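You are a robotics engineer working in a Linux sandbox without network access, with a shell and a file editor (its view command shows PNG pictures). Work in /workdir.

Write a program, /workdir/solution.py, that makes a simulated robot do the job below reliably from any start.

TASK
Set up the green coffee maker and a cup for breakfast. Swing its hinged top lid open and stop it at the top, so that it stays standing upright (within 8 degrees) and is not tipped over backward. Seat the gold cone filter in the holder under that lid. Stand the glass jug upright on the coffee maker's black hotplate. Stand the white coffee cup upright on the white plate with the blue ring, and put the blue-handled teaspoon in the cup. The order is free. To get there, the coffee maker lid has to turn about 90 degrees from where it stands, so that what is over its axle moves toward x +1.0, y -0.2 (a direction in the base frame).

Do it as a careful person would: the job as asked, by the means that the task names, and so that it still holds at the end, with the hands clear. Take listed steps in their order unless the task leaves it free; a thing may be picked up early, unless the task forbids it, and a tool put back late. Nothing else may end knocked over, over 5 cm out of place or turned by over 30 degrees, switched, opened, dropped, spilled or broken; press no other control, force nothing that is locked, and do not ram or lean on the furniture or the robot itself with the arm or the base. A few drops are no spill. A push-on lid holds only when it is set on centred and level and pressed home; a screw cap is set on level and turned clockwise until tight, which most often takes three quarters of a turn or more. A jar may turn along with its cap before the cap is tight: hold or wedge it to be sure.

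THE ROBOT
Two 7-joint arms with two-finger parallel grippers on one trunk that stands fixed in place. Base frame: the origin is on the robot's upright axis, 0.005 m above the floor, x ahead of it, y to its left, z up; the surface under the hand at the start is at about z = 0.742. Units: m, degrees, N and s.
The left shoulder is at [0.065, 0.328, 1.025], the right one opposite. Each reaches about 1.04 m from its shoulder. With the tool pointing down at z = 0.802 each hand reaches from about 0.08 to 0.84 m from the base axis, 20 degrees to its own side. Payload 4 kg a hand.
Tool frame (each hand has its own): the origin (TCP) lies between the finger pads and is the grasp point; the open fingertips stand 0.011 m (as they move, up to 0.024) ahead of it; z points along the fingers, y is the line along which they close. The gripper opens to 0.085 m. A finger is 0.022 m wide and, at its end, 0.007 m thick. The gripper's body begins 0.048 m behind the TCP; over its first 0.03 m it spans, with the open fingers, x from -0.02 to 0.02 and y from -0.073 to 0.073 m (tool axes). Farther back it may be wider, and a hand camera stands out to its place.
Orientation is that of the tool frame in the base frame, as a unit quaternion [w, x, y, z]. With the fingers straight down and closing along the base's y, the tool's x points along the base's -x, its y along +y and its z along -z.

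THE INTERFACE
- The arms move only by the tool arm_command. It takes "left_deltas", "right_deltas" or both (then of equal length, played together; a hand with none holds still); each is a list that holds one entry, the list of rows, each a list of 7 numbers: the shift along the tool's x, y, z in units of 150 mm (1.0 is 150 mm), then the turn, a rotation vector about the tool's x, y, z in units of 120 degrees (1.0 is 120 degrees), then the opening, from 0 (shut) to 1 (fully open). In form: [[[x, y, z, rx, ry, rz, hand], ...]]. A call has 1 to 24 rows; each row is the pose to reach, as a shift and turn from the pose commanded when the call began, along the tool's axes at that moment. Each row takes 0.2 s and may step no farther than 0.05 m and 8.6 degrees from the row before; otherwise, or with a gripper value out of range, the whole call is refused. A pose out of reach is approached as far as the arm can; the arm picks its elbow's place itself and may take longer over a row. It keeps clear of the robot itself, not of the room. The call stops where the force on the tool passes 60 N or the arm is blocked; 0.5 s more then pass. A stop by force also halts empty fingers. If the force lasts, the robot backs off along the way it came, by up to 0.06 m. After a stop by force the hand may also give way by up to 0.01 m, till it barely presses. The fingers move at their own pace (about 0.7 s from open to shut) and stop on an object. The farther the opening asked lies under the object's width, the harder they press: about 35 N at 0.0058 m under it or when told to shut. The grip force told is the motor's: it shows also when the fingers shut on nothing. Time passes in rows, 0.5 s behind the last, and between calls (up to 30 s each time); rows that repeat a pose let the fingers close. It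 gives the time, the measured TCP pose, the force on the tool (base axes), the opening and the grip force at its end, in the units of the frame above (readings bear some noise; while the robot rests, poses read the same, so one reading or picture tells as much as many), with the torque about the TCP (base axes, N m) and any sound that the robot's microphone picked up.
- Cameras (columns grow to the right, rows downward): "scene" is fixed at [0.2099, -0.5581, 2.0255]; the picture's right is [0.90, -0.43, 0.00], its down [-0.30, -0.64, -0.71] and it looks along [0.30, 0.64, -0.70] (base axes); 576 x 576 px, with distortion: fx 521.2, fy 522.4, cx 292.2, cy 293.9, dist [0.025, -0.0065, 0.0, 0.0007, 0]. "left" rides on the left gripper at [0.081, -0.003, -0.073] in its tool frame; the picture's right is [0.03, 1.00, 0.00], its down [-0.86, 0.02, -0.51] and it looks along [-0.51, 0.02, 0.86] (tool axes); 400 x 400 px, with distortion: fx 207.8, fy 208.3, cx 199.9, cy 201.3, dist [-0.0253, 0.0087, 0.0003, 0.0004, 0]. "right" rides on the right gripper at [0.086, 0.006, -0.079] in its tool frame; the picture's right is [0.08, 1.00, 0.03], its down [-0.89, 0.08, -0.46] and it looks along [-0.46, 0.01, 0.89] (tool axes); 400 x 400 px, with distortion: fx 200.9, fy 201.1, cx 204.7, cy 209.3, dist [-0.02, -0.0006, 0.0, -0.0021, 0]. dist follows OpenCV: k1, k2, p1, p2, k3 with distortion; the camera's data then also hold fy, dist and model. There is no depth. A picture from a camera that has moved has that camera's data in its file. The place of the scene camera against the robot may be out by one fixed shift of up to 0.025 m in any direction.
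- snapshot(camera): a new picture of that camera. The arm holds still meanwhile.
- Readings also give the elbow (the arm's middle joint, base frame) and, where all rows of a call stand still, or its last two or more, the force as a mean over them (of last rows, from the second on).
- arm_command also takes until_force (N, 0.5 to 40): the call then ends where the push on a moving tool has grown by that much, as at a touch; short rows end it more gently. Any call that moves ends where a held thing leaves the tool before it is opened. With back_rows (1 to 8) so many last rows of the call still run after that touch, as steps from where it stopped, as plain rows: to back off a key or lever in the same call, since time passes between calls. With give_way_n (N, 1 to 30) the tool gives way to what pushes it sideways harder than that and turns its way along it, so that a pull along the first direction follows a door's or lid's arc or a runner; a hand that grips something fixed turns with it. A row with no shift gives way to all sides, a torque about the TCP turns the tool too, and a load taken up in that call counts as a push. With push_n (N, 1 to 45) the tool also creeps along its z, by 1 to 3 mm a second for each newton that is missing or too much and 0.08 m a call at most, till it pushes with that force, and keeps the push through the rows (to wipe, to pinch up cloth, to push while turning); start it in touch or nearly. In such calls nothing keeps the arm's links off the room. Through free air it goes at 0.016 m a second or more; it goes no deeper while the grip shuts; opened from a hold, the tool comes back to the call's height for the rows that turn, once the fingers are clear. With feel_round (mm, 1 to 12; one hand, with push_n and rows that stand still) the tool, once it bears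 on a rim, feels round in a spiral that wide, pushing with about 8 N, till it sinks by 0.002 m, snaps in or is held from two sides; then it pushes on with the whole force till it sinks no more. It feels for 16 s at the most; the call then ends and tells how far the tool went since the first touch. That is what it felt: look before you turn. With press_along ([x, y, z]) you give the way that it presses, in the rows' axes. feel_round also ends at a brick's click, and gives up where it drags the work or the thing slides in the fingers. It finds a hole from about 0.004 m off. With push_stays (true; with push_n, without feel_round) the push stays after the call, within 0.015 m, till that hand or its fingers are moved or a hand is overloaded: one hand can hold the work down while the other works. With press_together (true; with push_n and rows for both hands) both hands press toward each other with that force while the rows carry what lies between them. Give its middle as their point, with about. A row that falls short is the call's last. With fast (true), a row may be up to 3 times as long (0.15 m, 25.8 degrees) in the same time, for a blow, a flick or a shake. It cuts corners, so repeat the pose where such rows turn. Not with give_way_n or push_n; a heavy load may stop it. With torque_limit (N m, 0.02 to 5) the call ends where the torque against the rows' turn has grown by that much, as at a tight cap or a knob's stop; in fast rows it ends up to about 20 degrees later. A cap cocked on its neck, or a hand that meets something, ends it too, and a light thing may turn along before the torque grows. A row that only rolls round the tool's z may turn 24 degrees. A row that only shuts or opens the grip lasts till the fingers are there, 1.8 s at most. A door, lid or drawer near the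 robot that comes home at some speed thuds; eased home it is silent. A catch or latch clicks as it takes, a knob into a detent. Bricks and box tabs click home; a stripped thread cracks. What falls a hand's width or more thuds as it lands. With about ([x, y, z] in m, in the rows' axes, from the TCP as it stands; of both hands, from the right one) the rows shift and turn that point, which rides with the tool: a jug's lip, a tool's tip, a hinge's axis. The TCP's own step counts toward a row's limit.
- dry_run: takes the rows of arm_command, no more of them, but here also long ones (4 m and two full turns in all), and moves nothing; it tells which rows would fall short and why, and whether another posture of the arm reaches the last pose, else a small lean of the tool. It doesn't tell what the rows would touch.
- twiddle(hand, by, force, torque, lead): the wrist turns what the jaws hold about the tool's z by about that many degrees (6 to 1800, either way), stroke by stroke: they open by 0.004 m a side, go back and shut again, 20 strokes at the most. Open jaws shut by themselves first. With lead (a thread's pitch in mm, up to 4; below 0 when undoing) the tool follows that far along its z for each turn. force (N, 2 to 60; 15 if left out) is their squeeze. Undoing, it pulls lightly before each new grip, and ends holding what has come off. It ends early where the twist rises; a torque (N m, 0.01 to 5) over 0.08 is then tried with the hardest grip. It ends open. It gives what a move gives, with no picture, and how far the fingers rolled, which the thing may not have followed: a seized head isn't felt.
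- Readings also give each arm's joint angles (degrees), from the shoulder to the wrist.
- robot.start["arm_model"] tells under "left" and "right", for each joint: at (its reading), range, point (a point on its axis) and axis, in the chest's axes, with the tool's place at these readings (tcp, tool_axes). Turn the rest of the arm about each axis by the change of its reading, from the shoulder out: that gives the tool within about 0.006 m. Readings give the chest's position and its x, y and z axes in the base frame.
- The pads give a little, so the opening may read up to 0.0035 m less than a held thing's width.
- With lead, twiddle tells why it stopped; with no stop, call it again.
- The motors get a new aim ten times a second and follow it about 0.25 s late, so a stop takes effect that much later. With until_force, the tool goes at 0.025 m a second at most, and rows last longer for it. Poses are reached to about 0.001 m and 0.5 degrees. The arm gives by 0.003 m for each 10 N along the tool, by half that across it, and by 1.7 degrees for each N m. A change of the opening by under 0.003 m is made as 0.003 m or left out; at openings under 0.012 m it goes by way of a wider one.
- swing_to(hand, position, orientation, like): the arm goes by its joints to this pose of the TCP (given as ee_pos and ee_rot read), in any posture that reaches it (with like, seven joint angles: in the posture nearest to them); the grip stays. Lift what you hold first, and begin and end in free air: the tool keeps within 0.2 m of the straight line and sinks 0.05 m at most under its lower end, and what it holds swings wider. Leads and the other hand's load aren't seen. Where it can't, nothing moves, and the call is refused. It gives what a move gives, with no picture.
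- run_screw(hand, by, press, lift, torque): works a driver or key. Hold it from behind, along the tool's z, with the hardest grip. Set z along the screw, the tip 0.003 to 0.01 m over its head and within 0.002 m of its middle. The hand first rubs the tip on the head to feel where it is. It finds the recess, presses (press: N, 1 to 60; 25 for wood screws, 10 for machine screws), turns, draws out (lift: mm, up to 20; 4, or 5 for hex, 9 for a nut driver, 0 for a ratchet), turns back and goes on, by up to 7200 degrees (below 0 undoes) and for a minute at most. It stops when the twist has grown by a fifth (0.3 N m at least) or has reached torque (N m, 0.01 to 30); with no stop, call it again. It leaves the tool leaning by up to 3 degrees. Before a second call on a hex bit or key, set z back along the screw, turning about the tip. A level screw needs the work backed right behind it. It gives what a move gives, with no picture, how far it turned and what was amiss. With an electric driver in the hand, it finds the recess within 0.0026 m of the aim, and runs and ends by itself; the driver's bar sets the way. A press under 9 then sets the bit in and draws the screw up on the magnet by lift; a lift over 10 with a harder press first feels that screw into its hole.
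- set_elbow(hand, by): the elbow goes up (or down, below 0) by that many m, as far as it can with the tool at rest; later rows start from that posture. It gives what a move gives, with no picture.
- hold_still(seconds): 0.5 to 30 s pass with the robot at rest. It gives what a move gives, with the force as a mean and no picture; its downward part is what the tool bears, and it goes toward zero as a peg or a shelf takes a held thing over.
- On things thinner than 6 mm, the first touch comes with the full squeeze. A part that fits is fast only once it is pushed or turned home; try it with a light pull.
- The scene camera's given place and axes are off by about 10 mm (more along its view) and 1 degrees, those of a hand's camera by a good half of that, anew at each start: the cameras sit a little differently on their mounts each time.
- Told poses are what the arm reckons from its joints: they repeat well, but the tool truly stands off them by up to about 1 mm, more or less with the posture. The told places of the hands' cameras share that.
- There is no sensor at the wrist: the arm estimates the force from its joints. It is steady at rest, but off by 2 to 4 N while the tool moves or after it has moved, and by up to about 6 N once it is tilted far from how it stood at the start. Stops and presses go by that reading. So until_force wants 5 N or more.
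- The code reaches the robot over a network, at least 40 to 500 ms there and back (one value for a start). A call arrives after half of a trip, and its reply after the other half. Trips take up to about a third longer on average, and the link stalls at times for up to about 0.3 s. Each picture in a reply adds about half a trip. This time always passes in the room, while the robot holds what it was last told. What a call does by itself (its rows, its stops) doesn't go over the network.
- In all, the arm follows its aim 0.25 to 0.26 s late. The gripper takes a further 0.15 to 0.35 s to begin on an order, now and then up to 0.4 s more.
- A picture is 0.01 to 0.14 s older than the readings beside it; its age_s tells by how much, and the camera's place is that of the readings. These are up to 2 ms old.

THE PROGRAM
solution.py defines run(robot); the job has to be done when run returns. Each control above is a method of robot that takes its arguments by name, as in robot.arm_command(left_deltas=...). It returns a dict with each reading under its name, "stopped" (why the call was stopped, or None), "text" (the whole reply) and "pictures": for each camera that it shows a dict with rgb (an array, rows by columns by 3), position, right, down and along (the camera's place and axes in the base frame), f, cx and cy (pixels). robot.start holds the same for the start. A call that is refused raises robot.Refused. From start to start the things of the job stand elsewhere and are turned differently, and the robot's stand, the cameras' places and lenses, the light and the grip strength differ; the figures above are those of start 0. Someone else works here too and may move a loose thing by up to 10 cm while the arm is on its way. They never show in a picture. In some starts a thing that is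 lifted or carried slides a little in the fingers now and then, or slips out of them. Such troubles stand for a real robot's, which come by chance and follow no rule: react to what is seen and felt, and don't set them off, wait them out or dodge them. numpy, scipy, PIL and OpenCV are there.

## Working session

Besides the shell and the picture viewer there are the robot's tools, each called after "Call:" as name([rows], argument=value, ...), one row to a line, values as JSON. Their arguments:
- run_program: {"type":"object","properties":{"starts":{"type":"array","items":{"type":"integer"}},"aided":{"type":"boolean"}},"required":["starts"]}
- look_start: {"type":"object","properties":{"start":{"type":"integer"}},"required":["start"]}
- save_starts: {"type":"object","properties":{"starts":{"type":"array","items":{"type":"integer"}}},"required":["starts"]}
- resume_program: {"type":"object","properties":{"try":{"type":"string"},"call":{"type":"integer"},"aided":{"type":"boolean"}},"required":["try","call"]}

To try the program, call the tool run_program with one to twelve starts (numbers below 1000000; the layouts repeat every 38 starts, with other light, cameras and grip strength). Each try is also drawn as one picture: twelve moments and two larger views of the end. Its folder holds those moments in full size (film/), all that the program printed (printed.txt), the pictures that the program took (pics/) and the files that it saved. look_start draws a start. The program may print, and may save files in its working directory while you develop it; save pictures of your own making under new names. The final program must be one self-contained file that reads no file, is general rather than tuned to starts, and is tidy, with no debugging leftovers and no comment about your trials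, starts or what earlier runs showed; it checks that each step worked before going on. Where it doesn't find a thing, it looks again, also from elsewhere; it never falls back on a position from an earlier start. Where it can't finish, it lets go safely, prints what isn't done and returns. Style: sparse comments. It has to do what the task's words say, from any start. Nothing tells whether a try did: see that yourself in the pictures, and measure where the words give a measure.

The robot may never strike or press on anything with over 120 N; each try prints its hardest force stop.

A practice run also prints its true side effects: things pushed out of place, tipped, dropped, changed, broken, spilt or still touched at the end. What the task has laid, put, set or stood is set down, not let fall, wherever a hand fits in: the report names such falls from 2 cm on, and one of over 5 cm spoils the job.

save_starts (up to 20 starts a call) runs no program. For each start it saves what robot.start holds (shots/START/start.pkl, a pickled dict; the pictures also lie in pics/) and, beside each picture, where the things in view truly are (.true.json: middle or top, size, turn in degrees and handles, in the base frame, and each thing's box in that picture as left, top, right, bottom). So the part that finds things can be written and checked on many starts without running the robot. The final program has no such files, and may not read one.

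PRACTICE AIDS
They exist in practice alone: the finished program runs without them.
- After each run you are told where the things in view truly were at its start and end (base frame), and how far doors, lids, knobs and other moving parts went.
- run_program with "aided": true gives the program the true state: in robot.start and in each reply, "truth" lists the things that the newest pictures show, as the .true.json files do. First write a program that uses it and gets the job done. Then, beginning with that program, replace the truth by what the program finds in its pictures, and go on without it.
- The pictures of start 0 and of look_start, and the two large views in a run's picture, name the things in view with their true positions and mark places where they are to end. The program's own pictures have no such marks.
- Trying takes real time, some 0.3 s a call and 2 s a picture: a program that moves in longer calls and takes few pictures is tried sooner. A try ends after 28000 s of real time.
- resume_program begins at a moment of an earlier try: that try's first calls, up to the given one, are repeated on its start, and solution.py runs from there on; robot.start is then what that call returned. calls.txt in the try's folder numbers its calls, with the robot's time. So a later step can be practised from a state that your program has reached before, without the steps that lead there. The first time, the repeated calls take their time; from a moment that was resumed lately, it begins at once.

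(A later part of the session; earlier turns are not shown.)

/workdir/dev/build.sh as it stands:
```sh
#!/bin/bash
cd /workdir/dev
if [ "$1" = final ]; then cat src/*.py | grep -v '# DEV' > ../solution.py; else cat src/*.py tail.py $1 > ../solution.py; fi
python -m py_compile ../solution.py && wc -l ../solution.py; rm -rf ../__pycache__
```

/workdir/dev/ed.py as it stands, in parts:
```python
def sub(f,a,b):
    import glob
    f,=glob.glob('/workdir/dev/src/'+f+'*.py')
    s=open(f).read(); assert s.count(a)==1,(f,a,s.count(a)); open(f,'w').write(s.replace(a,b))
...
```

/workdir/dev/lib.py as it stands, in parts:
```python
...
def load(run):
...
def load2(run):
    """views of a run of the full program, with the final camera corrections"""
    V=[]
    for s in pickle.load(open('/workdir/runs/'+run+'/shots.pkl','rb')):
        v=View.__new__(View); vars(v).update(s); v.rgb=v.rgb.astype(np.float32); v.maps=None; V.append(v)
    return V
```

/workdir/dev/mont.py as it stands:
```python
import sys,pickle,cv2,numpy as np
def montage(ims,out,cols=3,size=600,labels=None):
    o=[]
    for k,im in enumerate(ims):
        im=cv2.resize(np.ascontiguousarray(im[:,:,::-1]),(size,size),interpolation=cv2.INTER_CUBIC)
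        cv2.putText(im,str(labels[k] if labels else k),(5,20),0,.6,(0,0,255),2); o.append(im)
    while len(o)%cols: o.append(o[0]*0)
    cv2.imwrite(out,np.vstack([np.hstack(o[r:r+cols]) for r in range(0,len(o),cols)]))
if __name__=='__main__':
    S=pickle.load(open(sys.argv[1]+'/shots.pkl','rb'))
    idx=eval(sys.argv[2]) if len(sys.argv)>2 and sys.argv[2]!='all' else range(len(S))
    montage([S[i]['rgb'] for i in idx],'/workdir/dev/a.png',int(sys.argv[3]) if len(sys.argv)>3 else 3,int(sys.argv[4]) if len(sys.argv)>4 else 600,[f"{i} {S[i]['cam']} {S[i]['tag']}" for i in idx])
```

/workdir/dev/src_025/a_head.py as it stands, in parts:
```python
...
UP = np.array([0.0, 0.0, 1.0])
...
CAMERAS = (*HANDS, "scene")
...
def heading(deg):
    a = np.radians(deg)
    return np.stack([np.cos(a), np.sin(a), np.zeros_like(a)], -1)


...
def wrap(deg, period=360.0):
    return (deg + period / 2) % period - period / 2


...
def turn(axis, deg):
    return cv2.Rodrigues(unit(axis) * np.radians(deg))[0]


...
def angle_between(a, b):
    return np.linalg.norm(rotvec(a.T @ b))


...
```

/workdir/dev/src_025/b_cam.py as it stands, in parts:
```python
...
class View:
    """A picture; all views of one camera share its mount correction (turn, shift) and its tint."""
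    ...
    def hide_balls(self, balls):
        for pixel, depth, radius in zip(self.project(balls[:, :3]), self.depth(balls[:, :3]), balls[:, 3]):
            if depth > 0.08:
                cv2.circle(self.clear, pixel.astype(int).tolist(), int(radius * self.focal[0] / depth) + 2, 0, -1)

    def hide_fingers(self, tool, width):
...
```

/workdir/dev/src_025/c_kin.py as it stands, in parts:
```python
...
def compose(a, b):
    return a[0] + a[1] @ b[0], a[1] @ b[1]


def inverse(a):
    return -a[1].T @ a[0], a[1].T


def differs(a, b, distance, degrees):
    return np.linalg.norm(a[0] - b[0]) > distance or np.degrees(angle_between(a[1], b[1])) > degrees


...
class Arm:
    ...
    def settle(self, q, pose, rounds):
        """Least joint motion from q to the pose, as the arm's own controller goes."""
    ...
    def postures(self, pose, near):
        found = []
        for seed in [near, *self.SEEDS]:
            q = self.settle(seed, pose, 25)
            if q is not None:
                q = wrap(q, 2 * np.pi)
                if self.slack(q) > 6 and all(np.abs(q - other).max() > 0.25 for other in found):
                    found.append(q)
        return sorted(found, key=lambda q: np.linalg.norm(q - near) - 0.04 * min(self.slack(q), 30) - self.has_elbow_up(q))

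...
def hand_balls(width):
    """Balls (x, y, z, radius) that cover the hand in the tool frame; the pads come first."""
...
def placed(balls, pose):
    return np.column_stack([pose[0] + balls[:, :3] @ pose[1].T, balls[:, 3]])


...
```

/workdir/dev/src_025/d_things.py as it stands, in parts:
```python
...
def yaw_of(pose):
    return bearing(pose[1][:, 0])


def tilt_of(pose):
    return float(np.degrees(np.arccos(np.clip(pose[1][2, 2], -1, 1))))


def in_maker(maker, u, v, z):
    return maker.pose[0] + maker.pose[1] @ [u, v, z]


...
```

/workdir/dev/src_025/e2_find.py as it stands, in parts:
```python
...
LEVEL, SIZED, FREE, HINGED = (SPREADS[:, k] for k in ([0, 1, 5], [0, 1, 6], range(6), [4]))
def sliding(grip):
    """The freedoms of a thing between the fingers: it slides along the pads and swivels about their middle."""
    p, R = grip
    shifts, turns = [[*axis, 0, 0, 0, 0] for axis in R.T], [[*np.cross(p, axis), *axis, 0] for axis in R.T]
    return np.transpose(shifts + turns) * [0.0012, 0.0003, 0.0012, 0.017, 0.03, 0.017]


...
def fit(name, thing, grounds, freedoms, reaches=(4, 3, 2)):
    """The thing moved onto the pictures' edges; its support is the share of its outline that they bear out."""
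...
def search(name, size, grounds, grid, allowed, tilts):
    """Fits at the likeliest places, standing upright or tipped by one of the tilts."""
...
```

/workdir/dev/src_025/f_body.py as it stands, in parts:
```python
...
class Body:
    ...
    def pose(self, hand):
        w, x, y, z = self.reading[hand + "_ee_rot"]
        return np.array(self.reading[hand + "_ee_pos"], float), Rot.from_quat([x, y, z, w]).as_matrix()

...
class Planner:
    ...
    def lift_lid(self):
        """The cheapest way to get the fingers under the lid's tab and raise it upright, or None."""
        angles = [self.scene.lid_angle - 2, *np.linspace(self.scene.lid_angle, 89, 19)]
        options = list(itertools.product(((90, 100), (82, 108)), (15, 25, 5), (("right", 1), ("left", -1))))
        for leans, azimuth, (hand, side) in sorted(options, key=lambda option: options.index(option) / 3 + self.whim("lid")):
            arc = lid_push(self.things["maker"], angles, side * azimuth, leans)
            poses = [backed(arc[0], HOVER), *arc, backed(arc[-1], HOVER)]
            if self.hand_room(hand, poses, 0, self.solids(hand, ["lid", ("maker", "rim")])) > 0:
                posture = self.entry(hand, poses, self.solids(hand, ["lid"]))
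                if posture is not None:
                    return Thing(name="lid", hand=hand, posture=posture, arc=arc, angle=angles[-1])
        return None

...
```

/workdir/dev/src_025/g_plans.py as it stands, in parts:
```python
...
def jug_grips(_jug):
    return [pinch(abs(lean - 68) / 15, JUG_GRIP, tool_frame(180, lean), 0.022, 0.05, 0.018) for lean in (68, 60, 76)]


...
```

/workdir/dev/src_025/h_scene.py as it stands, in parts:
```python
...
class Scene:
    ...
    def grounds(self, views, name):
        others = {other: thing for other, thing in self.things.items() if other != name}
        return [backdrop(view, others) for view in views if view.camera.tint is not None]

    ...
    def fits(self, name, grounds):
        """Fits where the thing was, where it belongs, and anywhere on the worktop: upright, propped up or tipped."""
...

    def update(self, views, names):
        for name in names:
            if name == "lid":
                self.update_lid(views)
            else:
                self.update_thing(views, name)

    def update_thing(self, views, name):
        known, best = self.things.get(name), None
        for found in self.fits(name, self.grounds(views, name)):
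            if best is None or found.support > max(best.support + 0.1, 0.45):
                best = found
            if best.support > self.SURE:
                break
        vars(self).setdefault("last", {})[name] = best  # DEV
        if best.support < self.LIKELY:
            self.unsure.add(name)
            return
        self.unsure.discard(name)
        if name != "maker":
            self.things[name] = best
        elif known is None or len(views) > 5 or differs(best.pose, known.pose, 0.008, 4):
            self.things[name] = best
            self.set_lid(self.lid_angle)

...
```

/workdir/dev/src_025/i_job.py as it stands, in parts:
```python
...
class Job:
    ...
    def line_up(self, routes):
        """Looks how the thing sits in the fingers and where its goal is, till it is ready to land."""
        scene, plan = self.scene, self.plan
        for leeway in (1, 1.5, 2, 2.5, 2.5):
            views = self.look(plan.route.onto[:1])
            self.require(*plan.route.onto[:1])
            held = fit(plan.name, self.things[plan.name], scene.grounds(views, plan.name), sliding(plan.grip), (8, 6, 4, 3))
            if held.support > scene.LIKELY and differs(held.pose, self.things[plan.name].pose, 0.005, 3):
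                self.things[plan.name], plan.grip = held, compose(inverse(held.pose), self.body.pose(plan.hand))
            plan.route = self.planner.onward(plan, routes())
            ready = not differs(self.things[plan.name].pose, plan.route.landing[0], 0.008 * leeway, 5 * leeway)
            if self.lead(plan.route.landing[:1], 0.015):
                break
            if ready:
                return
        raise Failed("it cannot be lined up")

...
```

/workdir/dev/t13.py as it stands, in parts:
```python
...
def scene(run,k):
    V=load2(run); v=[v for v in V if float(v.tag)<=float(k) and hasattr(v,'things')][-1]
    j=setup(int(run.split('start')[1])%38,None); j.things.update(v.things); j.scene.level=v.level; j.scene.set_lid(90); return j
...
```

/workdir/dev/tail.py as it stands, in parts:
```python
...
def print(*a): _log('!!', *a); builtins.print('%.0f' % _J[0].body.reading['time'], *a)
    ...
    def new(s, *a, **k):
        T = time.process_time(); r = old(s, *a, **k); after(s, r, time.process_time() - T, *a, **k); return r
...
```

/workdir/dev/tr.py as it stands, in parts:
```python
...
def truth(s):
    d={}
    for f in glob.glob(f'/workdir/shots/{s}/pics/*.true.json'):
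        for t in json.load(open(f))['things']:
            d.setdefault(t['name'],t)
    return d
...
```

```bash
cd /workdir/dev && export OMP_NUM_THREADS=1 OPENBLAS_NUM_THREADS=1 && cat > t30.py <<'E'
from lib import *
import json
from PIL import Image
V=load2('026_start380279')
ref={c:next(v for v in V if v.cam==c) for c in CAMERAS}
known=[v for v in V if hasattr(v,'things')]
base=known[4]
def view(f):
    c=f.split('_')[-1][:-4]; d=json.load(open(f[:-4]+'.json')); d['rgb']=np.array(Image.open(f).convert('RGB'))
    v=View(d,ref[c].camera); v.cam=c
    if c!='scene':
        r=ref[c]; cam_in_tool=compose(inverse(r.hands[c][0]),(r.told_place,r.told_axes.T))
        v.tool=compose((v.told_place,v.told_axes.T),inverse(cam_in_tool)); v.tool=(v.tool[0],Rot.from_matrix(v.tool[1]).as_matrix())
        v.hide_fingers(v.tool,0.022 if c=='left' else .085)
    return v
d='/workdir/runs/025_start380279/pics/'
def trio(n):
    vs=[view(min(glob.glob(d+f'*{c}.png'),key=lambda f:abs(int(f.split('/')[-1][:3])-n))) for c in CAMERAS]
    for v in vs[1:]: v.hide_balls(placed(hand_balls(.022),vs[0].tool))
    return vs
sc=Scene(); sc.things.update(base.things); sc.level=base.level
vs=trio(166); mk=sc.things['maker']
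guess=Thing(pose=(in_maker(mk,*heading(155)[:2]*.145,.041),mk.pose[1]@turn(UP,135)),size=1.)
good=fit('jug',guess,sc.grounds(vs,'jug'),FREE,(12,10,8,6,4,3)); good=fit('jug',good,sc.grounds(vs,'jug'),FREE)
grip=compose(inverse(good.pose),vs[0].tool)
if __name__=='__main__':
    print(good.support,grip[0],tilt_of(good.pose))
    for n in (110,116,122,126,166):
        vs=trio(n); G=sc.grounds(vs,'jug'); t=Thing(pose=compose(vs[0].tool,inverse(grip)),size=1.)
        out=[]
        for a in (0,-10,10,-20,20):
            g2=compose(grip,(np.zeros(3),turn([0,1,0],a)))
            h=fit('jug',Thing(pose=compose(vs[0].tool,inverse(g2)),size=1.),G,sliding(g2),(8,6,4,3))
            out.append('%d: %.2f %.0fmm %.0f°'%(a,h.support,1000*np.linalg.norm(h.pose[0]-t.pose[0]),np.degrees(angle_between(h.pose[1],t.pose[1]))))
        print(n,np.round(vs[0].tool[0],3),' | '.join(out))
E
python t30.py; cd ../runs; grep -h " plan .*(" 01[5-9]*/log.txt 02*/log.txt | python -c "
import sys,re,numpy as np
for h in ('left','right'): globals()[h]=[]
for l in sys.stdin:
    m=re.search(r\"\('(\w+)', .*?\[(.*?)\]\",l)
    if m: globals()[m[1]].append(eval(m[2]))
for a in (left,right):
    a=np.array(a); print(len(a)); print(np.percentile(a,[0,1,5,50,95,99,100],axis=0).round())
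"
```

```text
0.19141660497982502 [ 0.10021222 -0.01401648  0.1073947 ] 10.064811862432181
110 [0.478 0.253 1.074] 0: 0.15 8mm 3° | -10: 0.15 20mm 7° | 10: 0.15 30mm 13° | -20: 0.16 58mm 23° | 20: 0.14 36mm 14°
116 [0.478 0.253 1.073] 0: 0.14 6mm 2° | -10: 0.18 18mm 7° | 10: 0.15 13mm 5° | -20: 0.21 58mm 25° | 20: 0.12 43mm 17°
122 [0.478 0.252 1.074] 0: 0.16 5mm 3° | -10: 0.17 19mm 8° | 10: 0.20 12mm 5° | -20: 0.16 59mm 26° | 20: 0.15 45mm 18°
126 [0.478 0.253 1.074] 0: 0.15 6mm 3° | -10: 0.19 19mm 8° | 10: 0.19 13mm 5° | -20: 0.23 57mm 25° | 20: 0.13 44mm 18°
166 [0.478 0.253 1.074] 0: 0.19 1mm 0° | -10: 0.22 27mm 11° | 10: 0.15 22mm 9° | -20: 0.19 59mm 22° | 20: 0.15 52mm 21°
493
[[-149.  -90. -148.   23. -159. -109. -119.]
 [-110.  -81. -103.   31. -116.  -89. -110.]
 [-101.  -77.  -96.   42.  -76.  -18.  -90.]
 [  40.   25.   -4.   92.   -1.   63.   72.]
 [  81.   61.   82.  129.   62.  106.  158.]
 [ 140.   75.   92.  131.   78.  109.  165.]
 [ 144.   95.  147.  136.   84.  111.  166.]]
373
[[-160.  -95. -155.   24. -144. -109. -165.]
 [-148.  -54. -131.   26.  -69.  -79. -162.]
 [-133.  -46. -117.   28.  -64.  -14. -110.]
 [  11.   39.  -11.   75.   -6.   75.   35.]
 [  48.   61.   52.  127.   55.  102.  153.]
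 [  79.   75.   82.  132.   60.  109.  165.]
 [ 107.   94.  103.  133.  134.  111.  167.]]
```

```bash
cd /workdir/dev && export OMP_NUM_THREADS=1 OPENBLAS_NUM_THREADS=1 && cat > t31.py <<'E'
from t30 import *
vs=trio(166)
print(base.tag,[ (n,round(fit(n,sc.things[n],sc.grounds(vs,n),LEVEL).support,2)) for n in ('maker','plate','cup')])
for g in jug_grips(None):
    t=Thing(pose=compose(vs[0].tool,inverse(g.pose)),size=1.); h=fit('jug',t,sc.grounds(vs,'jug'),sliding(g.pose),(8,6,4,3))
    print(round(tilt_of(t.pose),1),np.round(t.pose[0],3),round(h.support,2),np.round(h.pose[0]-t.pose[0],3))
print(guess.pose[0],yaw_of(guess.pose),yaw_of(t.pose))
E
python t31.py
```

```text
73 [('maker', np.float64(0.73)), ('plate', np.float64(0.98)), ('cup', np.float64(0.68))]
0.2 [0.527 0.185 0.945] 0.67 [ 0.001 -0.001  0.   ]
7.8 [0.537 0.171 0.957] 0.65 [-0.008  0.011 -0.012]
8.2 [0.516 0.2   0.935] 0.67 [ 0.011 -0.016  0.01 ]
[0.4923806  0.14735003 0.94549202] 125.97629087344926 125.6102694031692
```

```bash
cd /workdir/dev && export OMP_NUM_THREADS=1 OPENBLAS_NUM_THREADS=1 && python - <<'E'
s=open('t30.py').read()
a=s.index("guess=Thing"); b=s.index("if __name__")
s=s[:a]+"grip=jug_grips(None)[0].pose\n"+s[b:].replace("    print(good.support,grip[0],tilt_of(good.pose))\n","")
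s=s.replace("out.append('%d: %.2f %.0fmm %.0f°'%(a,h.support,","out.append('%d: %.2f s%s %.0fmm %.0f°'%(a,h.support,np.round(1000*(compose(h.pose,grip)[0]-vs[0].tool[0])@vs[0].tool[1]).astype(int).tolist(),")
open('t30.py','w').write(s)
E
python t30.py
```

```text
110 [0.478 0.253 1.074] 0: 0.22 s[-4, 0, 1] 20mm 7° | -10: 0.15 s[1, 0, -2] 30mm 11° | 10: 0.71 s[-7, 0, -1] 28mm 8° | -20: 0.18 s[0, 0, 1] 61mm 23° | 20: 0.29 s[-2, 0, -1] 43mm 15°
116 [0.478 0.253 1.073] 0: 0.13 s[-2, 0, -2] 16mm 5° | -10: 0.15 s[3, 0, -1] 32mm 11° | 10: 0.67 s[-6, 0, -1] 38mm 12° | -20: 0.18 s[1, 0, 2] 63mm 23° | 20: 0.65 s[-5, 0, 0] 39mm 13°
122 [0.478 0.252 1.074] 0: 0.17 s[-3, 0, -4] 9mm 2° | -10: 0.16 s[3, 0, -1] 32mm 11° | 10: 0.73 s[-6, 0, -1] 44mm 14° | -20: 0.18 s[1, 0, 1] 63mm 23° | 20: 0.70 s[-5, 0, -1] 44mm 15°
126 [0.478 0.253 1.074] 0: 0.17 s[-3, 0, -3] 10mm 2° | -10: 0.15 s[3, 0, -1] 32mm 11° | 10: 0.73 s[-6, 0, -1] 44mm 14° | -20: 0.17 s[0, 0, 1] 63mm 23° | 20: 0.70 s[-5, 0, -1] 44mm 15°
166 [0.478 0.253 1.074] 0: 0.67 s[0, 0, 1] 2mm 0° | -10: 0.66 s[-1, 0, 2] 3mm 1° | 10: 0.40 s[4, 0, 0] 11mm 5° | -20: 0.18 s[1, 0, -1] 62mm 23° | 20: 0.26 s[5, 0, 3] 49mm 21°
```

```bash
cd /workdir/dev && export OMP_NUM_THREADS=1 OPENBLAS_NUM_THREADS=1 && cat ed.py && grep -n "DEV" src/*.py && python - <<'E'
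from ed import *
sub('h_scene','''    def update_thing(self, views, name):
        known, best = self.things.get(name), None
        for found in self.fits(name, self.grounds(views, name)):
            if best is None or found.support > max(best.support + 0.1, 0.45):
                best = found
            if best.support > self.SURE:
                break
''','''    def update_thing(self, views, name):
        known, best = self.things.get(name), self.best_of(self.fits(name, self.grounds(views, name)))
''')
sub('h_scene','''    def update(self, views, names):
''','''    def held_fits(self, name, grounds, grip):
        """Fits of a held thing: as it was taken, then sagged and swivelled between the pads."""
        thing = self.things[name]
        p, R = compose(thing.pose, grip)
        for swivel, sag in itertools.product((0, 8, -8, 16, -16), (0, 0.006)):
            pose = compose((p - sag * UP, R @ turn([0, 1, 0], swivel)), inverse(grip))
            yield fit(name, Thing(pose=pose, size=thing.size), grounds, sliding(grip), (8, 6, 4, 3))

    def best_of(self, fits):
        """An earlier fit stands unless a later one is clearly better."""
        best = None
        for found in fits:
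            if best is None or found.support > max(best.support + 0.1, 0.45):
                best = found
            if best.support > self.SURE:
                break
        return best

    def update(self, views, names):
''')
sub('i_job','''fit(plan.name, self.things[plan.name], scene.grounds(views, plan.name), sliding(plan.grip), (8, 6, 4, 3))''','''scene.best_of(scene.held_fits(plan.name, scene.grounds(views, plan.name), plan.grip))''')
sub('f_body','''        angles = [self.scene.lid_angle - 2, *np.linspace(self.scene.lid_angle, 89, 19)]
''','''        lowest = max(self.scene.lid_angle - 4, 0)
        angles = [lowest - 2, *np.linspace(lowest, 89, 19)]
''')
E
cat > t32.py <<'E'
from lib import *
import re,sys
NM={'jug':'coffee jug','filter':'coffee filter','cup':'coffee cup','spoon':'teaspoon'}
C={'jug':(.0245,0,.07),'filter':(0,0,.054),'cup':(.0145,0,.0285),'spoon':(0,0,.004)}
rng=np.random.default_rng(int(sys.argv[1])); R=collections.defaultdict(list)
for f in sorted(glob.glob('/workdir/runs/02[01236]_*/log.txt'))[int(sys.argv[1])::2]:
    run=f.split('/')[-2]; V=load2(run); L=open(f).read().split('\n')
    for i,l in enumerate(L):
        m=re.search(r'^\s*\S+ held (\w+) sup',l); s=m and re.search(r'see (\d+)-(\d+)',L[i-1])
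        if not s or int(s[2])-int(s[1])!=2: continue
        n=m[1]; vs=V[int(s[1]):int(s[2])+1]; sc=Scene(); sc.things.update(vs[-1].things); t=sc.things[n]
        tool=min((p for p,w in vs[-1].hands.values()),key=lambda p:np.linalg.norm(p[0]-t.pose[0]))
        grip=compose(inverse(t.pose),tool); G=sc.grounds(vs,n)
        err=lambda t:1000*np.linalg.norm(t.pose[0]+t.size*t.pose[1]@C[n]-vs[-1].truth[NM[n]]['centre'])
        old=next(sc.held_fits(n,G,grip)); new=sc.best_of(sc.held_fits(n,G,grip))
        if new.support!=old.support: print(run,l[:6],n,'old %.2f e%.0f new %.2f e%.0f'%(old.support,err(old),new.support,err(new)))
        if new.support>.5:
            g0=compose(inverse(new.pose),tool)
            pose=compose((tool[0]+UP*rng.uniform(0,.008),tool[1]@turn([0,1,0],rng.uniform(-16,16))),inverse(g0))
            sc.things[n]=Thing(pose=pose,size=t.size); grip=compose(inverse(pose),tool)
            a=next(sc.held_fits(n,G,grip)); b=sc.best_of(sc.held_fits(n,G,grip))
            R[n].append([x.support>.35 and not differs(x.pose,new.pose,.007,5) for x in (a,b)])
for n in R: print(n,len(R[n]),np.mean(R[n],0).round(2))
E
(python t32.py 0 > o0.txt 2>&1 & python t32.py 1 > o1.txt 2>&1; wait); cat o0.txt o1.txt
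```

```text
def sub(f,a,b):
    import glob
    f,=glob.glob('/workdir/dev/src/'+f+'*.py')
    s=open(f).read(); assert s.count(a)==1,(f,a,s.count(a)); open(f,'w').write(s.replace(a,b))
def cut(f,a,b,new):
    import glob
    f,=glob.glob('/workdir/dev/src/'+f+'*.py')
    s=open(f).read(); assert s.count(a)==1,(f,a,s.count(a)); i=s.index(a); j=s.index(b,i+1) if b else len(s); open(f,'w').write(s[:i]+new+s[j:])
src/e2_find.py:120:    thing.seen = len(rows)  # DEV
src/f_body.py:80:        print('ROWS', hand, self.arms[hand].has_elbow_up(postures[-1]), np.degrees(self.joints(hand)).round(), np.degrees(postures[-1]).round())  # DEV
src/h_scene.py:75:        vars(self).setdefault("last", {})[name] = best  # DEV
src/h_scene.py:99:        self.last["lid"] = best  # DEV
src/i_job.py:272:            import traceback; traceback.print_exc()  # DEV
022_start111  429.9 spoon old 0.55 e2 new 0.70 e6
023_start126  212.0 cup old 0.48 e2 new 0.65 e3
jug 42 [0.74 1.  ]
filter 22 [0.95 0.95]
cup 19 [0.26 0.79]
spoon 13 [0.85 1.  ]
jug 34 [0.82 1.  ]
filter 20 [1. 1.]
cup 20 [0.6  0.75]
spoon 14 [0.86 0.93]
```

```bash
cd /workdir/runs; grep -B2 "no free way" 01[5-9]*/log.txt 02*/log.txt | grep -E "plan|free" | cut -c1-150; echo; grep -h " plan .*(" 01[5-9]*/log.txt 02*/log.txt | python -c "
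import sys,re
for l in sys.stdin:
    m=re.search(r\"\('(\w+)', .*?\[(.*?)\]\",l)
    if m and abs(eval(m[2])[0])>125: print(l.strip()[:110])
" | head -40; python - <<'E'
import pickle
S=pickle.load(open('/workdir/runs/026_start380374/swings.pkl','rb'))
print(S[-1][0]['left_joint angles'],S[-1][0]['right_joint angles'],S[-1][2]['left_joint angles'],S[-1][2]['right_joint angles'])
E
```

```text
016_start31/log.txt- 693.2 plan filter ('left', np.float64(0.1), [64.0, 2.0, 18.0, 120.0, -35.0, 18.0, 43.0]) 0.7s
016_start31/log.txt: 699.0 !! filter: no free way for the left arm
016_start31/log.txt- 699.0 plan filter ('left', np.float64(0.1), [64.0, 2.0, 18.0, 120.0, -34.0, 18.0, 43.0]) 0.8s
016_start31/log.txt: 705.1 !! filter: no free way for the left arm
016_start33/log.txt: 342.4 !! Cannot go on: no free way for the right arm
016_start33/log.txt: 342.4 !! Cannot go on: no free way for the right arm
026_start380374/log.txt- 205.6 plan cup ('left', 0.2, [-141.0, -61.0, 147.0, 33.0, 69.0, 84.0, -83.0]) 0.2s
026_start380374/log.txt: 209.3 !! cup: no free way for the left arm

368.5 plan cup ('right', 0.3, [-147.0, -50.0, -123.0, 46.0, -45.0, 98.0, -93.0]) 0.2s
368.5 plan cup ('right', 0.3, [-133.0, -51.0, -100.0, 61.0, -53.0, 96.0, -163.0]) 0.3s
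368.5 plan cup ('right', 0.3, [-133.0, -51.0, -100.0, 61.0, -53.0, 96.0, -163.0]) 0.3s
368.5 plan cup ('right', 0.3, [-144.0, -49.0, -118.0, 51.0, -47.0, 96.0, -110.0]) 0.2s
541.9 plan cup ('right', 0.3, [-142.0, -42.0, -129.0, 59.0, -33.0, 86.0, 26.0]) 0.2s
591.2 plan cup ('right', 0.7, [-151.0, -53.0, -129.0, 36.0, -44.0, 104.0, -60.0]) 0.3s
642.5 plan cup ('right', 0.7, [-134.0, -52.0, -99.0, 61.0, -53.0, 96.0, -165.0]) 0.2s
642.5 plan cup ('right', 0.0, [-139.0, -48.0, -117.0, 60.0, -46.0, 91.0, -111.0]) 0.2s
642.5 plan cup ('right', 0.0, [-139.0, -48.0, -117.0, 60.0, -46.0, 91.0, -111.0]) 0.2s
642.5 plan cup ('right', 0.3, [-151.0, -53.0, -129.0, 36.0, -44.0, 104.0, -62.0]) 0.3s
752.4 plan cup ('right', 0.7, [-134.0, -52.0, -99.0, 61.0, -53.0, 96.0, -165.0]) 0.2s
752.4 plan cup ('right', 0.0, [-147.0, -37.0, -145.0, 62.0, -20.0, 81.0, -3.0]) 0.2s
792.0 plan cup ('right', 0.3, [-140.0, -45.0, -124.0, 56.0, -39.0, 98.0, -35.0]) 0.3s
82.7 plan jug ('left', 0.6, [143.0, -42.0, 78.0, 82.0, 42.0, 103.0, 123.0]) 0.3s
91.0 plan jug ('left', 0.7, [-149.0, -3.0, -148.0, 94.0, -3.0, 79.0, 18.0]) 0.3s
55.0 plan jug ('left', 0.7, [144.0, -43.0, 84.0, 78.0, 44.0, 103.0, 143.0]) 0.0s
52.4 plan jug ('left', 0.7, [140.0, -40.0, 80.0, 84.0, 40.0, 101.0, 138.0]) 0.0s
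462.1 plan filter ('right', 0.5, [-143.0, -31.0, -144.0, 81.0, -34.0, 78.0, -61.0]) 0.0s
537.3 plan filter ('right', 0.3, [-158.0, -27.0, -155.0, 93.0, -39.0, 82.0, -1.0]) 0.0s
47.5 plan jug ('left', 0.7, [144.0, -43.0, 84.0, 78.0, 44.0, 103.0, 143.0]) 0.0s
234.8 plan cup ('right', 0.3, [-127.0, -36.0, -131.0, 73.0, -24.0, 57.0, -13.0]) 0.1s
234.8 plan cup ('right', 0.3, [-139.0, -40.0, -126.0, 69.0, -52.0, 70.0, 47.0]) 0.1s
292.6 plan cup ('right', 0.3, [-145.0, -52.0, -132.0, 39.0, -41.0, 92.0, 32.0]) 0.1s
292.6 plan cup ('right', 0.3, [-146.0, -48.0, -120.0, 58.0, -64.0, 86.0, 68.0]) 0.1s
292.6 plan cup ('right', 0.4, [-127.0, -36.0, -130.0, 74.0, -24.0, 57.0, -13.0]) 0.1s
292.6 plan cup ('right', 0.3, [-127.0, -36.0, -130.0, 74.0, -24.0, 57.0, -13.0]) 0.1s
292.6 plan cup ('right', 0.3, [-146.0, -48.0, -120.0, 58.0, -64.0, 86.0, 68.0]) 0.1s
347.2 plan cup ('right', 0.3, [-128.0, -35.0, -130.0, 75.0, -28.0, 56.0, -4.0]) 0.1s
56.9 plan jug ('left', 0.7, [140.0, -40.0, 81.0, 84.0, 40.0, 101.0, 138.0]) 0.0s
45.6 plan jug ('left', 0.7, [133.0, -43.0, 74.0, 86.0, 43.0, 104.0, 135.0]) 0.0s
46.3 plan jug ('left', 0.6, [135.0, -36.0, 92.0, 81.0, 37.0, 96.0, 130.0]) 0.0s
45.1 plan jug ('left', 0.7, [137.0, -45.0, 74.0, 86.0, 44.0, 104.0, 139.0]) 0.0s
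48.8 plan jug ('left', 0.7, [144.0, -43.0, 84.0, 78.0, 44.0, 103.0, 143.0]) 0.0s
110.4 plan jug ('left', np.float64(1.1), [127.0, -76.0, 90.0, 65.0, 9.0, 99.0, 87.0]) 0.1s
49.1 plan jug ('left', 0.7, [140.0, -40.0, 80.0, 84.0, 40.0, 101.0, 138.0]) 0.0s
51.9 plan jug ('left', 0.7, [133.0, -43.0, 75.0, 86.0, 43.0, 103.0, 135.0]) 0.0s
321.1 plan spoon ('right', 0.0, [-160.0, -58.0, -130.0, 30.0, -54.0, 98.0, -101.0]) 0.1s
46.7 plan jug ('left', 0.6, [135.0, -36.0, 92.0, 81.0, 37.0, 96.0, 130.0]) 0.0s
102.4 plan jug ('left', 0.6, [139.0, -51.0, 73.0, 80.0, 50.0, 109.0, 117.0]) 0.0s
86.7 plan jug ('left', np.float64(1.2), [134.0, -77.0, 88.0, 66.0, 9.0, 105.0, 89.0]) 0.1s
[44.5, -53.5, 29.8, 108.6, 6.7, 66.8, 22.0] [26.7, -2.7, 10.8, 84.6, -19.5, 82.7, -15.6] [44.5, -53.5, 29.8, 108.6, 6.7, 66.8, 22.0] [49.4, -50.5, 37.1, 106.6, 4.0, 65.4, 30.0]
```

```bash
cd /workdir/dev && export OMP_NUM_THREADS=1 OPENBLAS_NUM_THREADS=1 && python - <<'E'
from ed import *
sub('c_kin','''            q = self.settle(seed, pose, 25)
            if q is not None:
''','''            q = self.settle(seed, pose, 25)
            if q is not None and abs(wrap(q[0], 2 * np.pi) - near[0]) > 2.9:  # the shoulder has a nearer twin posture
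                q = self.settle(np.array([q[0] + np.pi, -q[1], q[2] + np.pi, *q[3:]]), pose, 25)
            if q is not None:
''')
E
cat par.sh; ./build.sh; (timeout 560 ./par.sh none 1 >/dev/null 2>&1); wc -l s.txt; cut -c1-150 s.txt | tail -45
```

```text
#!/bin/bash
export OMP_NUM_THREADS=1 OPENBLAS_NUM_THREADS=1
cd /workdir/dev; (python sim.py "range(0,38,2)" $1 $2 > s1.txt 2>&1 & python sim.py "range(1,38,2)" $1 $2 > s2.txt 2>&1; wait); cat s1.txt s2.txt > s.txt
1779 ../solution.py
38 s.txt
0 none ok Jl-35/15 Jl-65/68 Lr Fl-5/44 Cwl-7/25 Sl9/19 1s None
2 none ok Jl0/0 Jl-65/68 Lr Fl-79/44 Cwl47/25 Sr91/20 1s None
4 none ok Jr63/59 Lr Fl-89/44 Cwr29/25 Sr85/19 1s None
6 none ok Jl-90/68 Lr Fl0/44 Cwr53/40 Sr62/19 1s None
8 none ok Jl177/14 Jl-65/68 Lr Fr86/44 Cwl20/25 Sl11/19 1s None
10 none ok Jl-169/14 Jl-65/68 Lr Fr72/44 Cwl-17/25 Sr0/0 1s None
12 none ok Jl-77/68 Lr Fl-76/44 Cwl49/25 Sr-14/19 1s None
14 none ok Jl0/0 Jl-65/68 Lr Fr90/44 Cwl12/40 Sr9/19 1s None
16 none ok Jl-171/14 Jl-65/59 Lr Fl-86/44 Cwr54/25 Sr172/10 1s None
18 none ok Jl0/0 Jl-65/68 Lr Fl-58/44 Crimr63/25 Sr34/19 1s None
20 none ok Jl-159/14 Jl-65/68 Lr Fl19/44 Cwl29/25 Sr-13/19 1s None
22 none ok Jl-144/14 Jl-65/68 Lr Fr76/44 Cwl44/25 Sr10/19 2s None
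24 none ok Jl-154/14 Jl-65/59 Lr Fl-7/44 Cwl-32/25 slide Sr30/35 Sr-59/10 2s None
26 none ok Jl-81/68 Lr Fl-80/44 Cwl18/25 Sr-4/11 1s None
28 none ok Jl177/14 Jl-65/68 Lr Fl0/0 Fl-60/44 Cwl7/25 slide Sl-12/48 Sr0/0 3s None
30 none ok Jr27/59 Lr Fr83/44 Cwr85/25 Sl14/19 1s None
32 none ok Jr69/68 Lr Fl-91/44 Cwr39/25 Sr-47/29 1s None
34 none ok Jl0/0 Jl-65/59 Lr Fl-3/44 Cwr103/25 Sr-3/19 1s None
36 none ok Jl0/0 Jl-65/68 Lr Fr81/44 Cwl23/25 Sr-173/10 1s None
1 none ok Jl0/0 Jl-65/68 Lr Fl-87/44 Cwl-27/25 Sr-19/19 1s None
3 none ok Jl-162/14 Jl-65/68 Lr Fl-86/44 Cwl-29/25 slide Sr20/35 Sr-70/10 1s None
5 none ok Jl0/0 Jl-65/68 Lr Fl-62/44 Cwl-7/25 Sr111/20 1s None
7 none ok Jl2/15 Jl-65/68 Lr Fl-77/44 Cwl3/25 Sr100/19 2s None
9 none ok Jl-166/14 Jl-65/68 Lr Fr78/44 Cwr102/25 Sr0/0 1s None
11 none ok Jl-170/14 Jl-65/68 Lr Fl9/44 Cwl-50/25 slide Sl-25/48 Sr0/0 1s None
13 none ok Jl0/0 Jl-65/68 Lr Fr82/44 Cwl-14/25 Sr7/19 1s None
15 none ok Jl0/0 Jl-65/68 Lr Fr71/44 Cwr49/25 Sr12/19 1s None
17 none ok Jl0/0 Jl-65/68 Lr Fl-4/44 Cwr30/25 Sr-64/10 1s None
19 none ok Jl0/0 Jl-65/68 Lr Fr63/44 Cwr30/25 Sr7/19 1s None
21 none ok Jr95/68 Lr Fl-5/44 Cwr11/25 Sr-81/10 1s None
23 none ok Jl0/0 Jl-65/68 Lr Fr79/44 Cwl-11/25 Sr-2/19 1s None
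25 none ok Jl25/15 Jl-65/68 Lr Fl-9/44 Cwl12/25 Sr-7/11 2s None
27 none ok Jl-79/68 Lr Fl-107/44 Criml-3/25 Sr0/0 1s None
29 none ok Jl-76/68 Lr Fl-17/44 Cwl-22/25 Sr156/19 1s None
31 none ok Jl0/0 Jl-65/68 Lr Fl-6/44 Cwl-28/25 Sr-7/19 1s None
33 none ok Jl0/0 Jl-65/68 Lr Fr66/44 Cwl6/25 Sr0/0 1s None
35 none ok Jl-23/14 Jl-65/68 Lr Fl-83/44 Cwl24/25 slide Sl-5/35 Sr0/0 2s None
37 none ok Jl0/0 Jl-65/59 Lr Fr86/44 Cwl12/25 Sr5/19 1s None
```

Call:
run_program(starts=[380374,760009,760048,760087,760126,760165,760204,760243,760297,760337,760377,760417], aided=true)

```text
start 380374: the program ran to its end; ended at 376 s after 227 calls; force stops 0; side effects: none; picture: runs/027_start380374/film.png
truly, at the start (base frame, m): coffee maker lid middle [0.693, 0.096, 1.214], turned to -0.0 degrees (shut 0.0, open 100.0); coffee filter middle [0.465, -0.146, 0.954], turned -91.0 degrees; coffee jug middle [0.451, 0.221, 0.97], turned -111.0 degrees; coffee maker hotplate top [0.644, 0.098, 0.93], turned -93.0 degrees; coffee cup middle [0.73, -0.063, 0.929], turned 85.0 degrees; side plate middle [0.443, 0.024, 0.911], turned -79.0 degrees; teaspoon middle [0.616, -0.087, 0.904], turned -47.0 degrees; hob plus key middle [0.384, 0.412, 0.872], slid to -0.0 (shut 0.0, open 0.002); hob minus key middle [0.383, 0.462, 0.872], slid to -0.0 (shut 0.0, open 0.002); small front ring key middle [0.38, 0.551, 0.872], slid to -0.0 (shut 0.0, open 0.002); large back ring key middle [0.379, 0.613, 0.872], slid to -0.0 (shut 0.0, open 0.002); oven temperature dial middle [0.315, 0.446, 0.768], turned to 0.0 degrees (shut 0.0, open 300.0); coffee maker switch middle [0.562, 0.05, 0.916], turned to -10.0 degrees (shut -10.0, open 10.0); coffee maker middle [0.693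, 0.096, 1.053], turned -93.0 degrees; washing-up liquid cap middle [0.785, -0.172, 1.082], turned -49.0 degrees
truly, at the end (base frame, m): coffee maker lid middle [0.826, 0.09, 1.344], turned to 89.9 degrees (shut 0.0, open 100.0); coffee filter middle [0.644, 0.099, 1.146], turned -120.0 degrees; coffee jug middle [0.621, 0.091, 1.0], turned -167.0 degrees; coffee maker hotplate top [0.644, 0.098, 0.93], turned -93.0 degrees; coffee cup middle [0.433, 0.037, 0.938], turned 108.0 degrees; side plate middle [0.443, 0.024, 0.911], turned -79.0 degrees; teaspoon middle [0.413, 0.044, 0.969], turned -49.0 degrees; coffee cup1 top [0.437, 0.023, 0.913], turned 108.0 degrees; hob plus key middle [0.384, 0.412, 0.872], slid to -0.0 (shut 0.0, open 0.002); hob minus key middle [0.383, 0.462, 0.872], slid to -0.0 (shut 0.0, open 0.002); small front ring key middle [0.38, 0.551, 0.872], slid to -0.0 (shut 0.0, open 0.002)
truly, parts that move: coffee maker lid turns from 0 (shut) to 100 (open) degrees: -0 at the start, -0 to 89.9 on the way, 89.9 at the end; hob plus key slides from 0 (shut) to 2 (open) mm: -0 at the start, -0 to -0 on the way, -0 at the end; hob minus key slides from 0 (shut) to 2 (open) mm: -0 at the start, -0 to -0 on the way, -0 at the end; small front ring key slides from 0 (shut) to 2 (open) mm: -0 at the start, -0 to -0 on the way, -0 at the end; large back ring key slides from 0 (shut) to 2 (open) mm: -0 at the start, -0 to -0 on the way, -0 at the end; oven temperature dial turns from 0 (shut) to 300 (open) degrees: 0 at the start, 0 to 0 on the way, 0 at the end; coffee maker switch turns from -10 (shut) to 10 (open) degrees: -10 at the start, -10 to -10 on the way, -10 at the end; tap spout turns from -20 (shut) to 75 (open) degrees: 0 at the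 start, 0 to 0 on the way, 0 at the end
154 ROWS right False [ 21.  33. -44.  62. -57. -45.  84.] [ 21.  10. -15.  77. -47.  -6.  78.]
172 filter: the filter has been moved
229 cup: no free way for the left arm
236 cup: no free way for the left arm
241 cup: no free way for the left arm
247 cup: no free way for the left arm
274 cup: it has slipped out of the fingers
375 All done.

start 760009: the program ran to its end; ended at 314 s after 204 calls; force stops 0; side effects: none; picture: runs/027_start760009/film.png
truly, at the start (base frame, m): coffee maker lid middle [0.669, 0.104, 1.22], turned to -0.0 degrees (shut 0.0, open 100.0); coffee filter middle [0.434, -0.117, 0.961], turned -102.0 degrees; coffee jug middle [0.427, 0.244, 0.976], turned 14.0 degrees; coffee maker hotplate top [0.62, 0.106, 0.937], turned -93.0 degrees; coffee cup middle [0.678, -0.051, 0.934], turned 102.0 degrees; side plate middle [0.414, 0.063, 0.917], turned -100.0 degrees; teaspoon middle [0.629, -0.18, 0.911], turned -170.0 degrees; coffee cup1 top [0.68, -0.064, 0.911], turned 102.0 degrees; hob plus key middle [0.359, 0.42, 0.879], slid to -0.0 (shut 0.0, open 0.002); hob minus key middle [0.358, 0.47, 0.879], slid to -0.0 (shut 0.0, open 0.002); small front ring key middle [0.356, 0.559, 0.879], slid to -0.0 (shut 0.0, open 0.002); large back ring key middle [0.355, 0.621, 0.879], slid to -0.0 (shut 0.0, open 0.002); coffee maker switch middle [0.537, 0.058, 0.922], turned to -10.0 degrees (shut -10.0, open 10.0); oven temperature dial middle [0.291, 0.455, 0.775], turned to 0.0 degrees (shut 0.0, open 300.0); coffee maker middle [0.668, 0.104, 1.059], turned -93.0 degrees; small back ring key middle [0.353, 0.683, 0.879], slid to -0.0 (shut 0.0, open 0.002)
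truly, at the end (base frame, m): coffee maker lid middle [0.801, 0.098, 1.351], turned to 89.6 degrees (shut 0.0, open 100.0); coffee filter middle [0.619, 0.105, 1.153], turned -105.0 degrees; coffee jug middle [0.602, 0.125, 1.006], turned 133.0 degrees; coffee maker hotplate top [0.62, 0.106, 0.937], turned -93.0 degrees; coffee cup middle [0.42, 0.076, 0.942], turned 72.0 degrees; side plate middle [0.414, 0.063, 0.917], turned -100.0 degrees; teaspoon middle [0.443, 0.071, 0.971], turned -162.0 degrees; coffee cup1 top [0.416, 0.063, 0.919], turned 72.0 degrees; hob plus key middle [0.359, 0.42, 0.879], slid to -0.0 (shut 0.0, open 0.002); hob minus key middle [0.358, 0.47, 0.879], slid to -0.0 (shut 0.0, open 0.002); small front ring key middle [0.356, 0.559, 0.879], slid to -0.0 (shut 0.0, open 0.002)
truly, parts that move: coffee maker lid turns from 0 (shut) to 100 (open) degrees: -0 at the start, -0 to 89.6 on the way, 89.6 at the end; hob plus key slides from 0 (shut) to 2 (open) mm: -0 at the start, -0 to -0 on the way, -0 at the end; hob minus key slides from 0 (shut) to 2 (open) mm: -0 at the start, -0 to -0 on the way, -0 at the end; small front ring key slides from 0 (shut) to 2 (open) mm: -0 at the start, -0 to -0 on the way, -0 at the end; large back ring key slides from 0 (shut) to 2 (open) mm: -0 at the start, -0 to -0 on the way, -0 at the end; coffee maker switch turns from -10 (shut) to 10 (open) degrees: -10 at the start, -10 to -10 on the way, -10 at the end; oven temperature dial turns from 0 (shut) to 300 (open) degrees: 0 at the start, 0 to 0 on the way, 0 at the end; small back ring key slides from 0 (shut) to 2 (open) mm: -0 at the start, -0 to -0 on the way, -0 at the end
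171 ROWS right False [ 20.  32. -48.  64. -56. -49.  85.] [ 20.  10. -17.  78. -46.  -9.  79.]
314 All done.

start 760048: the program ran to its end; ended at 364 s after 233 calls; force stops 0; side effects: none; picture: runs/027_start760048/film.png
truly, at the start (base frame, m): coffee maker lid middle [0.653, 0.064, 1.213], turned to -0.0 degrees (shut 0.0, open 100.0); coffee filter middle [0.395, -0.165, 0.954], turned -108.0 degrees; coffee jug middle [0.425, 0.21, 0.97], turned 11.0 degrees; coffee cup middle [0.635, -0.125, 0.927], turned 178.0 degrees; side plate middle [0.413, 0.007, 0.91], turned -90.0 degrees; teaspoon middle [0.635, -0.211, 0.904], turned -159.0 degrees; hob plus key middle [0.363, 0.398, 0.872], slid to -0.0 (shut 0.0, open 0.002); hob minus key middle [0.365, 0.448, 0.872], slid to -0.0 (shut 0.0, open 0.002); small front ring key middle [0.368, 0.537, 0.872], slid to -0.0 (shut 0.0, open 0.002); large back ring key middle [0.37, 0.599, 0.872], slid to -0.0 (shut 0.0, open 0.002); oven temperature dial middle [0.297, 0.436, 0.768], turned to 0.0 degrees (shut 0.0, open 300.0); coffee maker switch middle [0.519, 0.025, 0.916], turned to -10.0 degrees (shut -10.0, open 10.0); tap spout middle [0.701, -0.543, 0.993], turned to 0.0 degrees (shut -20.0, open 75.0); small back ring key middle [0.372, 0.66, 0.872], slid to -0.0 (shut 0.0, open 0.002); coffee maker middle [0.653, 0.064, 1.053], turned -96.0 degrees; washing-up liquid cap middle [0.799, -0.208, 1.082], turned -70.0 degrees
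truly, at the end (base frame, m): coffee maker lid middle [0.784, 0.05, 1.344], turned to 89.3 degrees (shut 0.0, open 100.0); coffee filter middle [0.603, 0.068, 1.146], turned -135.0 degrees; coffee jug middle [0.591, 0.093, 1.0], turned 115.0 degrees; coffee maker hotplate top [0.604, 0.069, 0.93], turned -96.0 degrees; coffee cup middle [0.399, 0.009, 0.935], turned 177.0 degrees; side plate middle [0.413, 0.007, 0.91], turned -90.0 degrees; teaspoon middle [0.42, 0.037, 0.965], turned -106.0 degrees; coffee cup1 top [0.412, 0.008, 0.912], turned 177.0 degrees; hob plus key middle [0.363, 0.398, 0.872], slid to -0.0 (shut 0.0, open 0.002); hob minus key middle [0.365, 0.448, 0.872], slid to -0.0 (shut 0.0, open 0.002); small front ring key middle [0.368, 0.537, 0.872], slid to -0.0 (shut 0.0, open 0.002)
truly, parts that move: coffee maker lid turns from 0 (shut) to 100 (open) degrees: -0 at the start, -0 to 89.3 on the way, 89.3 at the end; hob plus key slides from 0 (shut) to 2 (open) mm: -0 at the start, -0 to -0 on the way, -0 at the end; hob minus key slides from 0 (shut) to 2 (open) mm: -0 at the start, -0 to -0 on the way, -0 at the end; small front ring key slides from 0 (shut) to 2 (open) mm: -0 at the start, -0 to -0 on the way, -0 at the end; large back ring key slides from 0 (shut) to 2 (open) mm: -0 at the start, -0 to -0 on the way, -0 at the end; oven temperature dial turns from 0 (shut) to 300 (open) degrees: 0 at the start, 0 to 0 on the way, 0 at the end; coffee maker switch turns from -10 (shut) to 10 (open) degrees: -10 at the start, -10 to -10 on the way, -10 at the end; tap spout turns from -20 (shut) to 75 (open) degrees: 0 at the start, 0 to 0 on the way, 0 at the end
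171 ROWS right False [ 15.  28. -50.  72. -56. -53.  82.] [ 17.   7. -19.  83. -46. -11.  76.]
298 spoon: it has slipped out of the fingers
363 All done.

start 760087: the program ran to its end; ended at 415 s after 253 calls; force stops 0; side effects: none; picture: runs/027_start760087/film.png
truly, at the start (base frame, m): coffee maker lid middle [0.678, 0.021, 1.214], turned to -0.0 degrees (shut 0.0, open 100.0); coffee filter middle [0.396, -0.201, 0.955], turned 9.0 degrees; coffee jug middle [0.442, 0.163, 0.971], turned 10.0 degrees; coffee maker hotplate top [0.629, 0.027, 0.931], turned -98.0 degrees; coffee cup middle [0.595, -0.231, 0.929], turned -80.0 degrees; side plate middle [0.428, -0.031, 0.912], turned -110.0 degrees; teaspoon middle [0.703, -0.163, 0.905], turned -130.0 degrees; coffee cup1 top [0.592, -0.217, 0.905], turned -80.0 degrees; hob plus key middle [0.398, 0.363, 0.873], slid to -0.0 (shut 0.0, open 0.002); hob minus key middle [0.401, 0.413, 0.873], slid to -0.0 (shut 0.0, open 0.002); small front ring key middle [0.407, 0.502, 0.873], slid to -0.0 (shut 0.0, open 0.002); large back ring key middle [0.411, 0.564, 0.873], slid to -0.0 (shut 0.0, open 0.002); oven temperature dial middle [0.333, 0.404, 0.769], turned to 0.0 degrees (shut 0.0, open 300.0); small back ring key middle [0.415, 0.626, 0.873], slid to -0.0 (shut 0.0, open 0.002); washing-up liquid cap middle [0.767, -0.247, 1.083], turned -106.0 degrees; coffee maker switch middle [0.543, -0.013, 0.917], turned to -10.0 degrees (shut -10.0, open 10.0)
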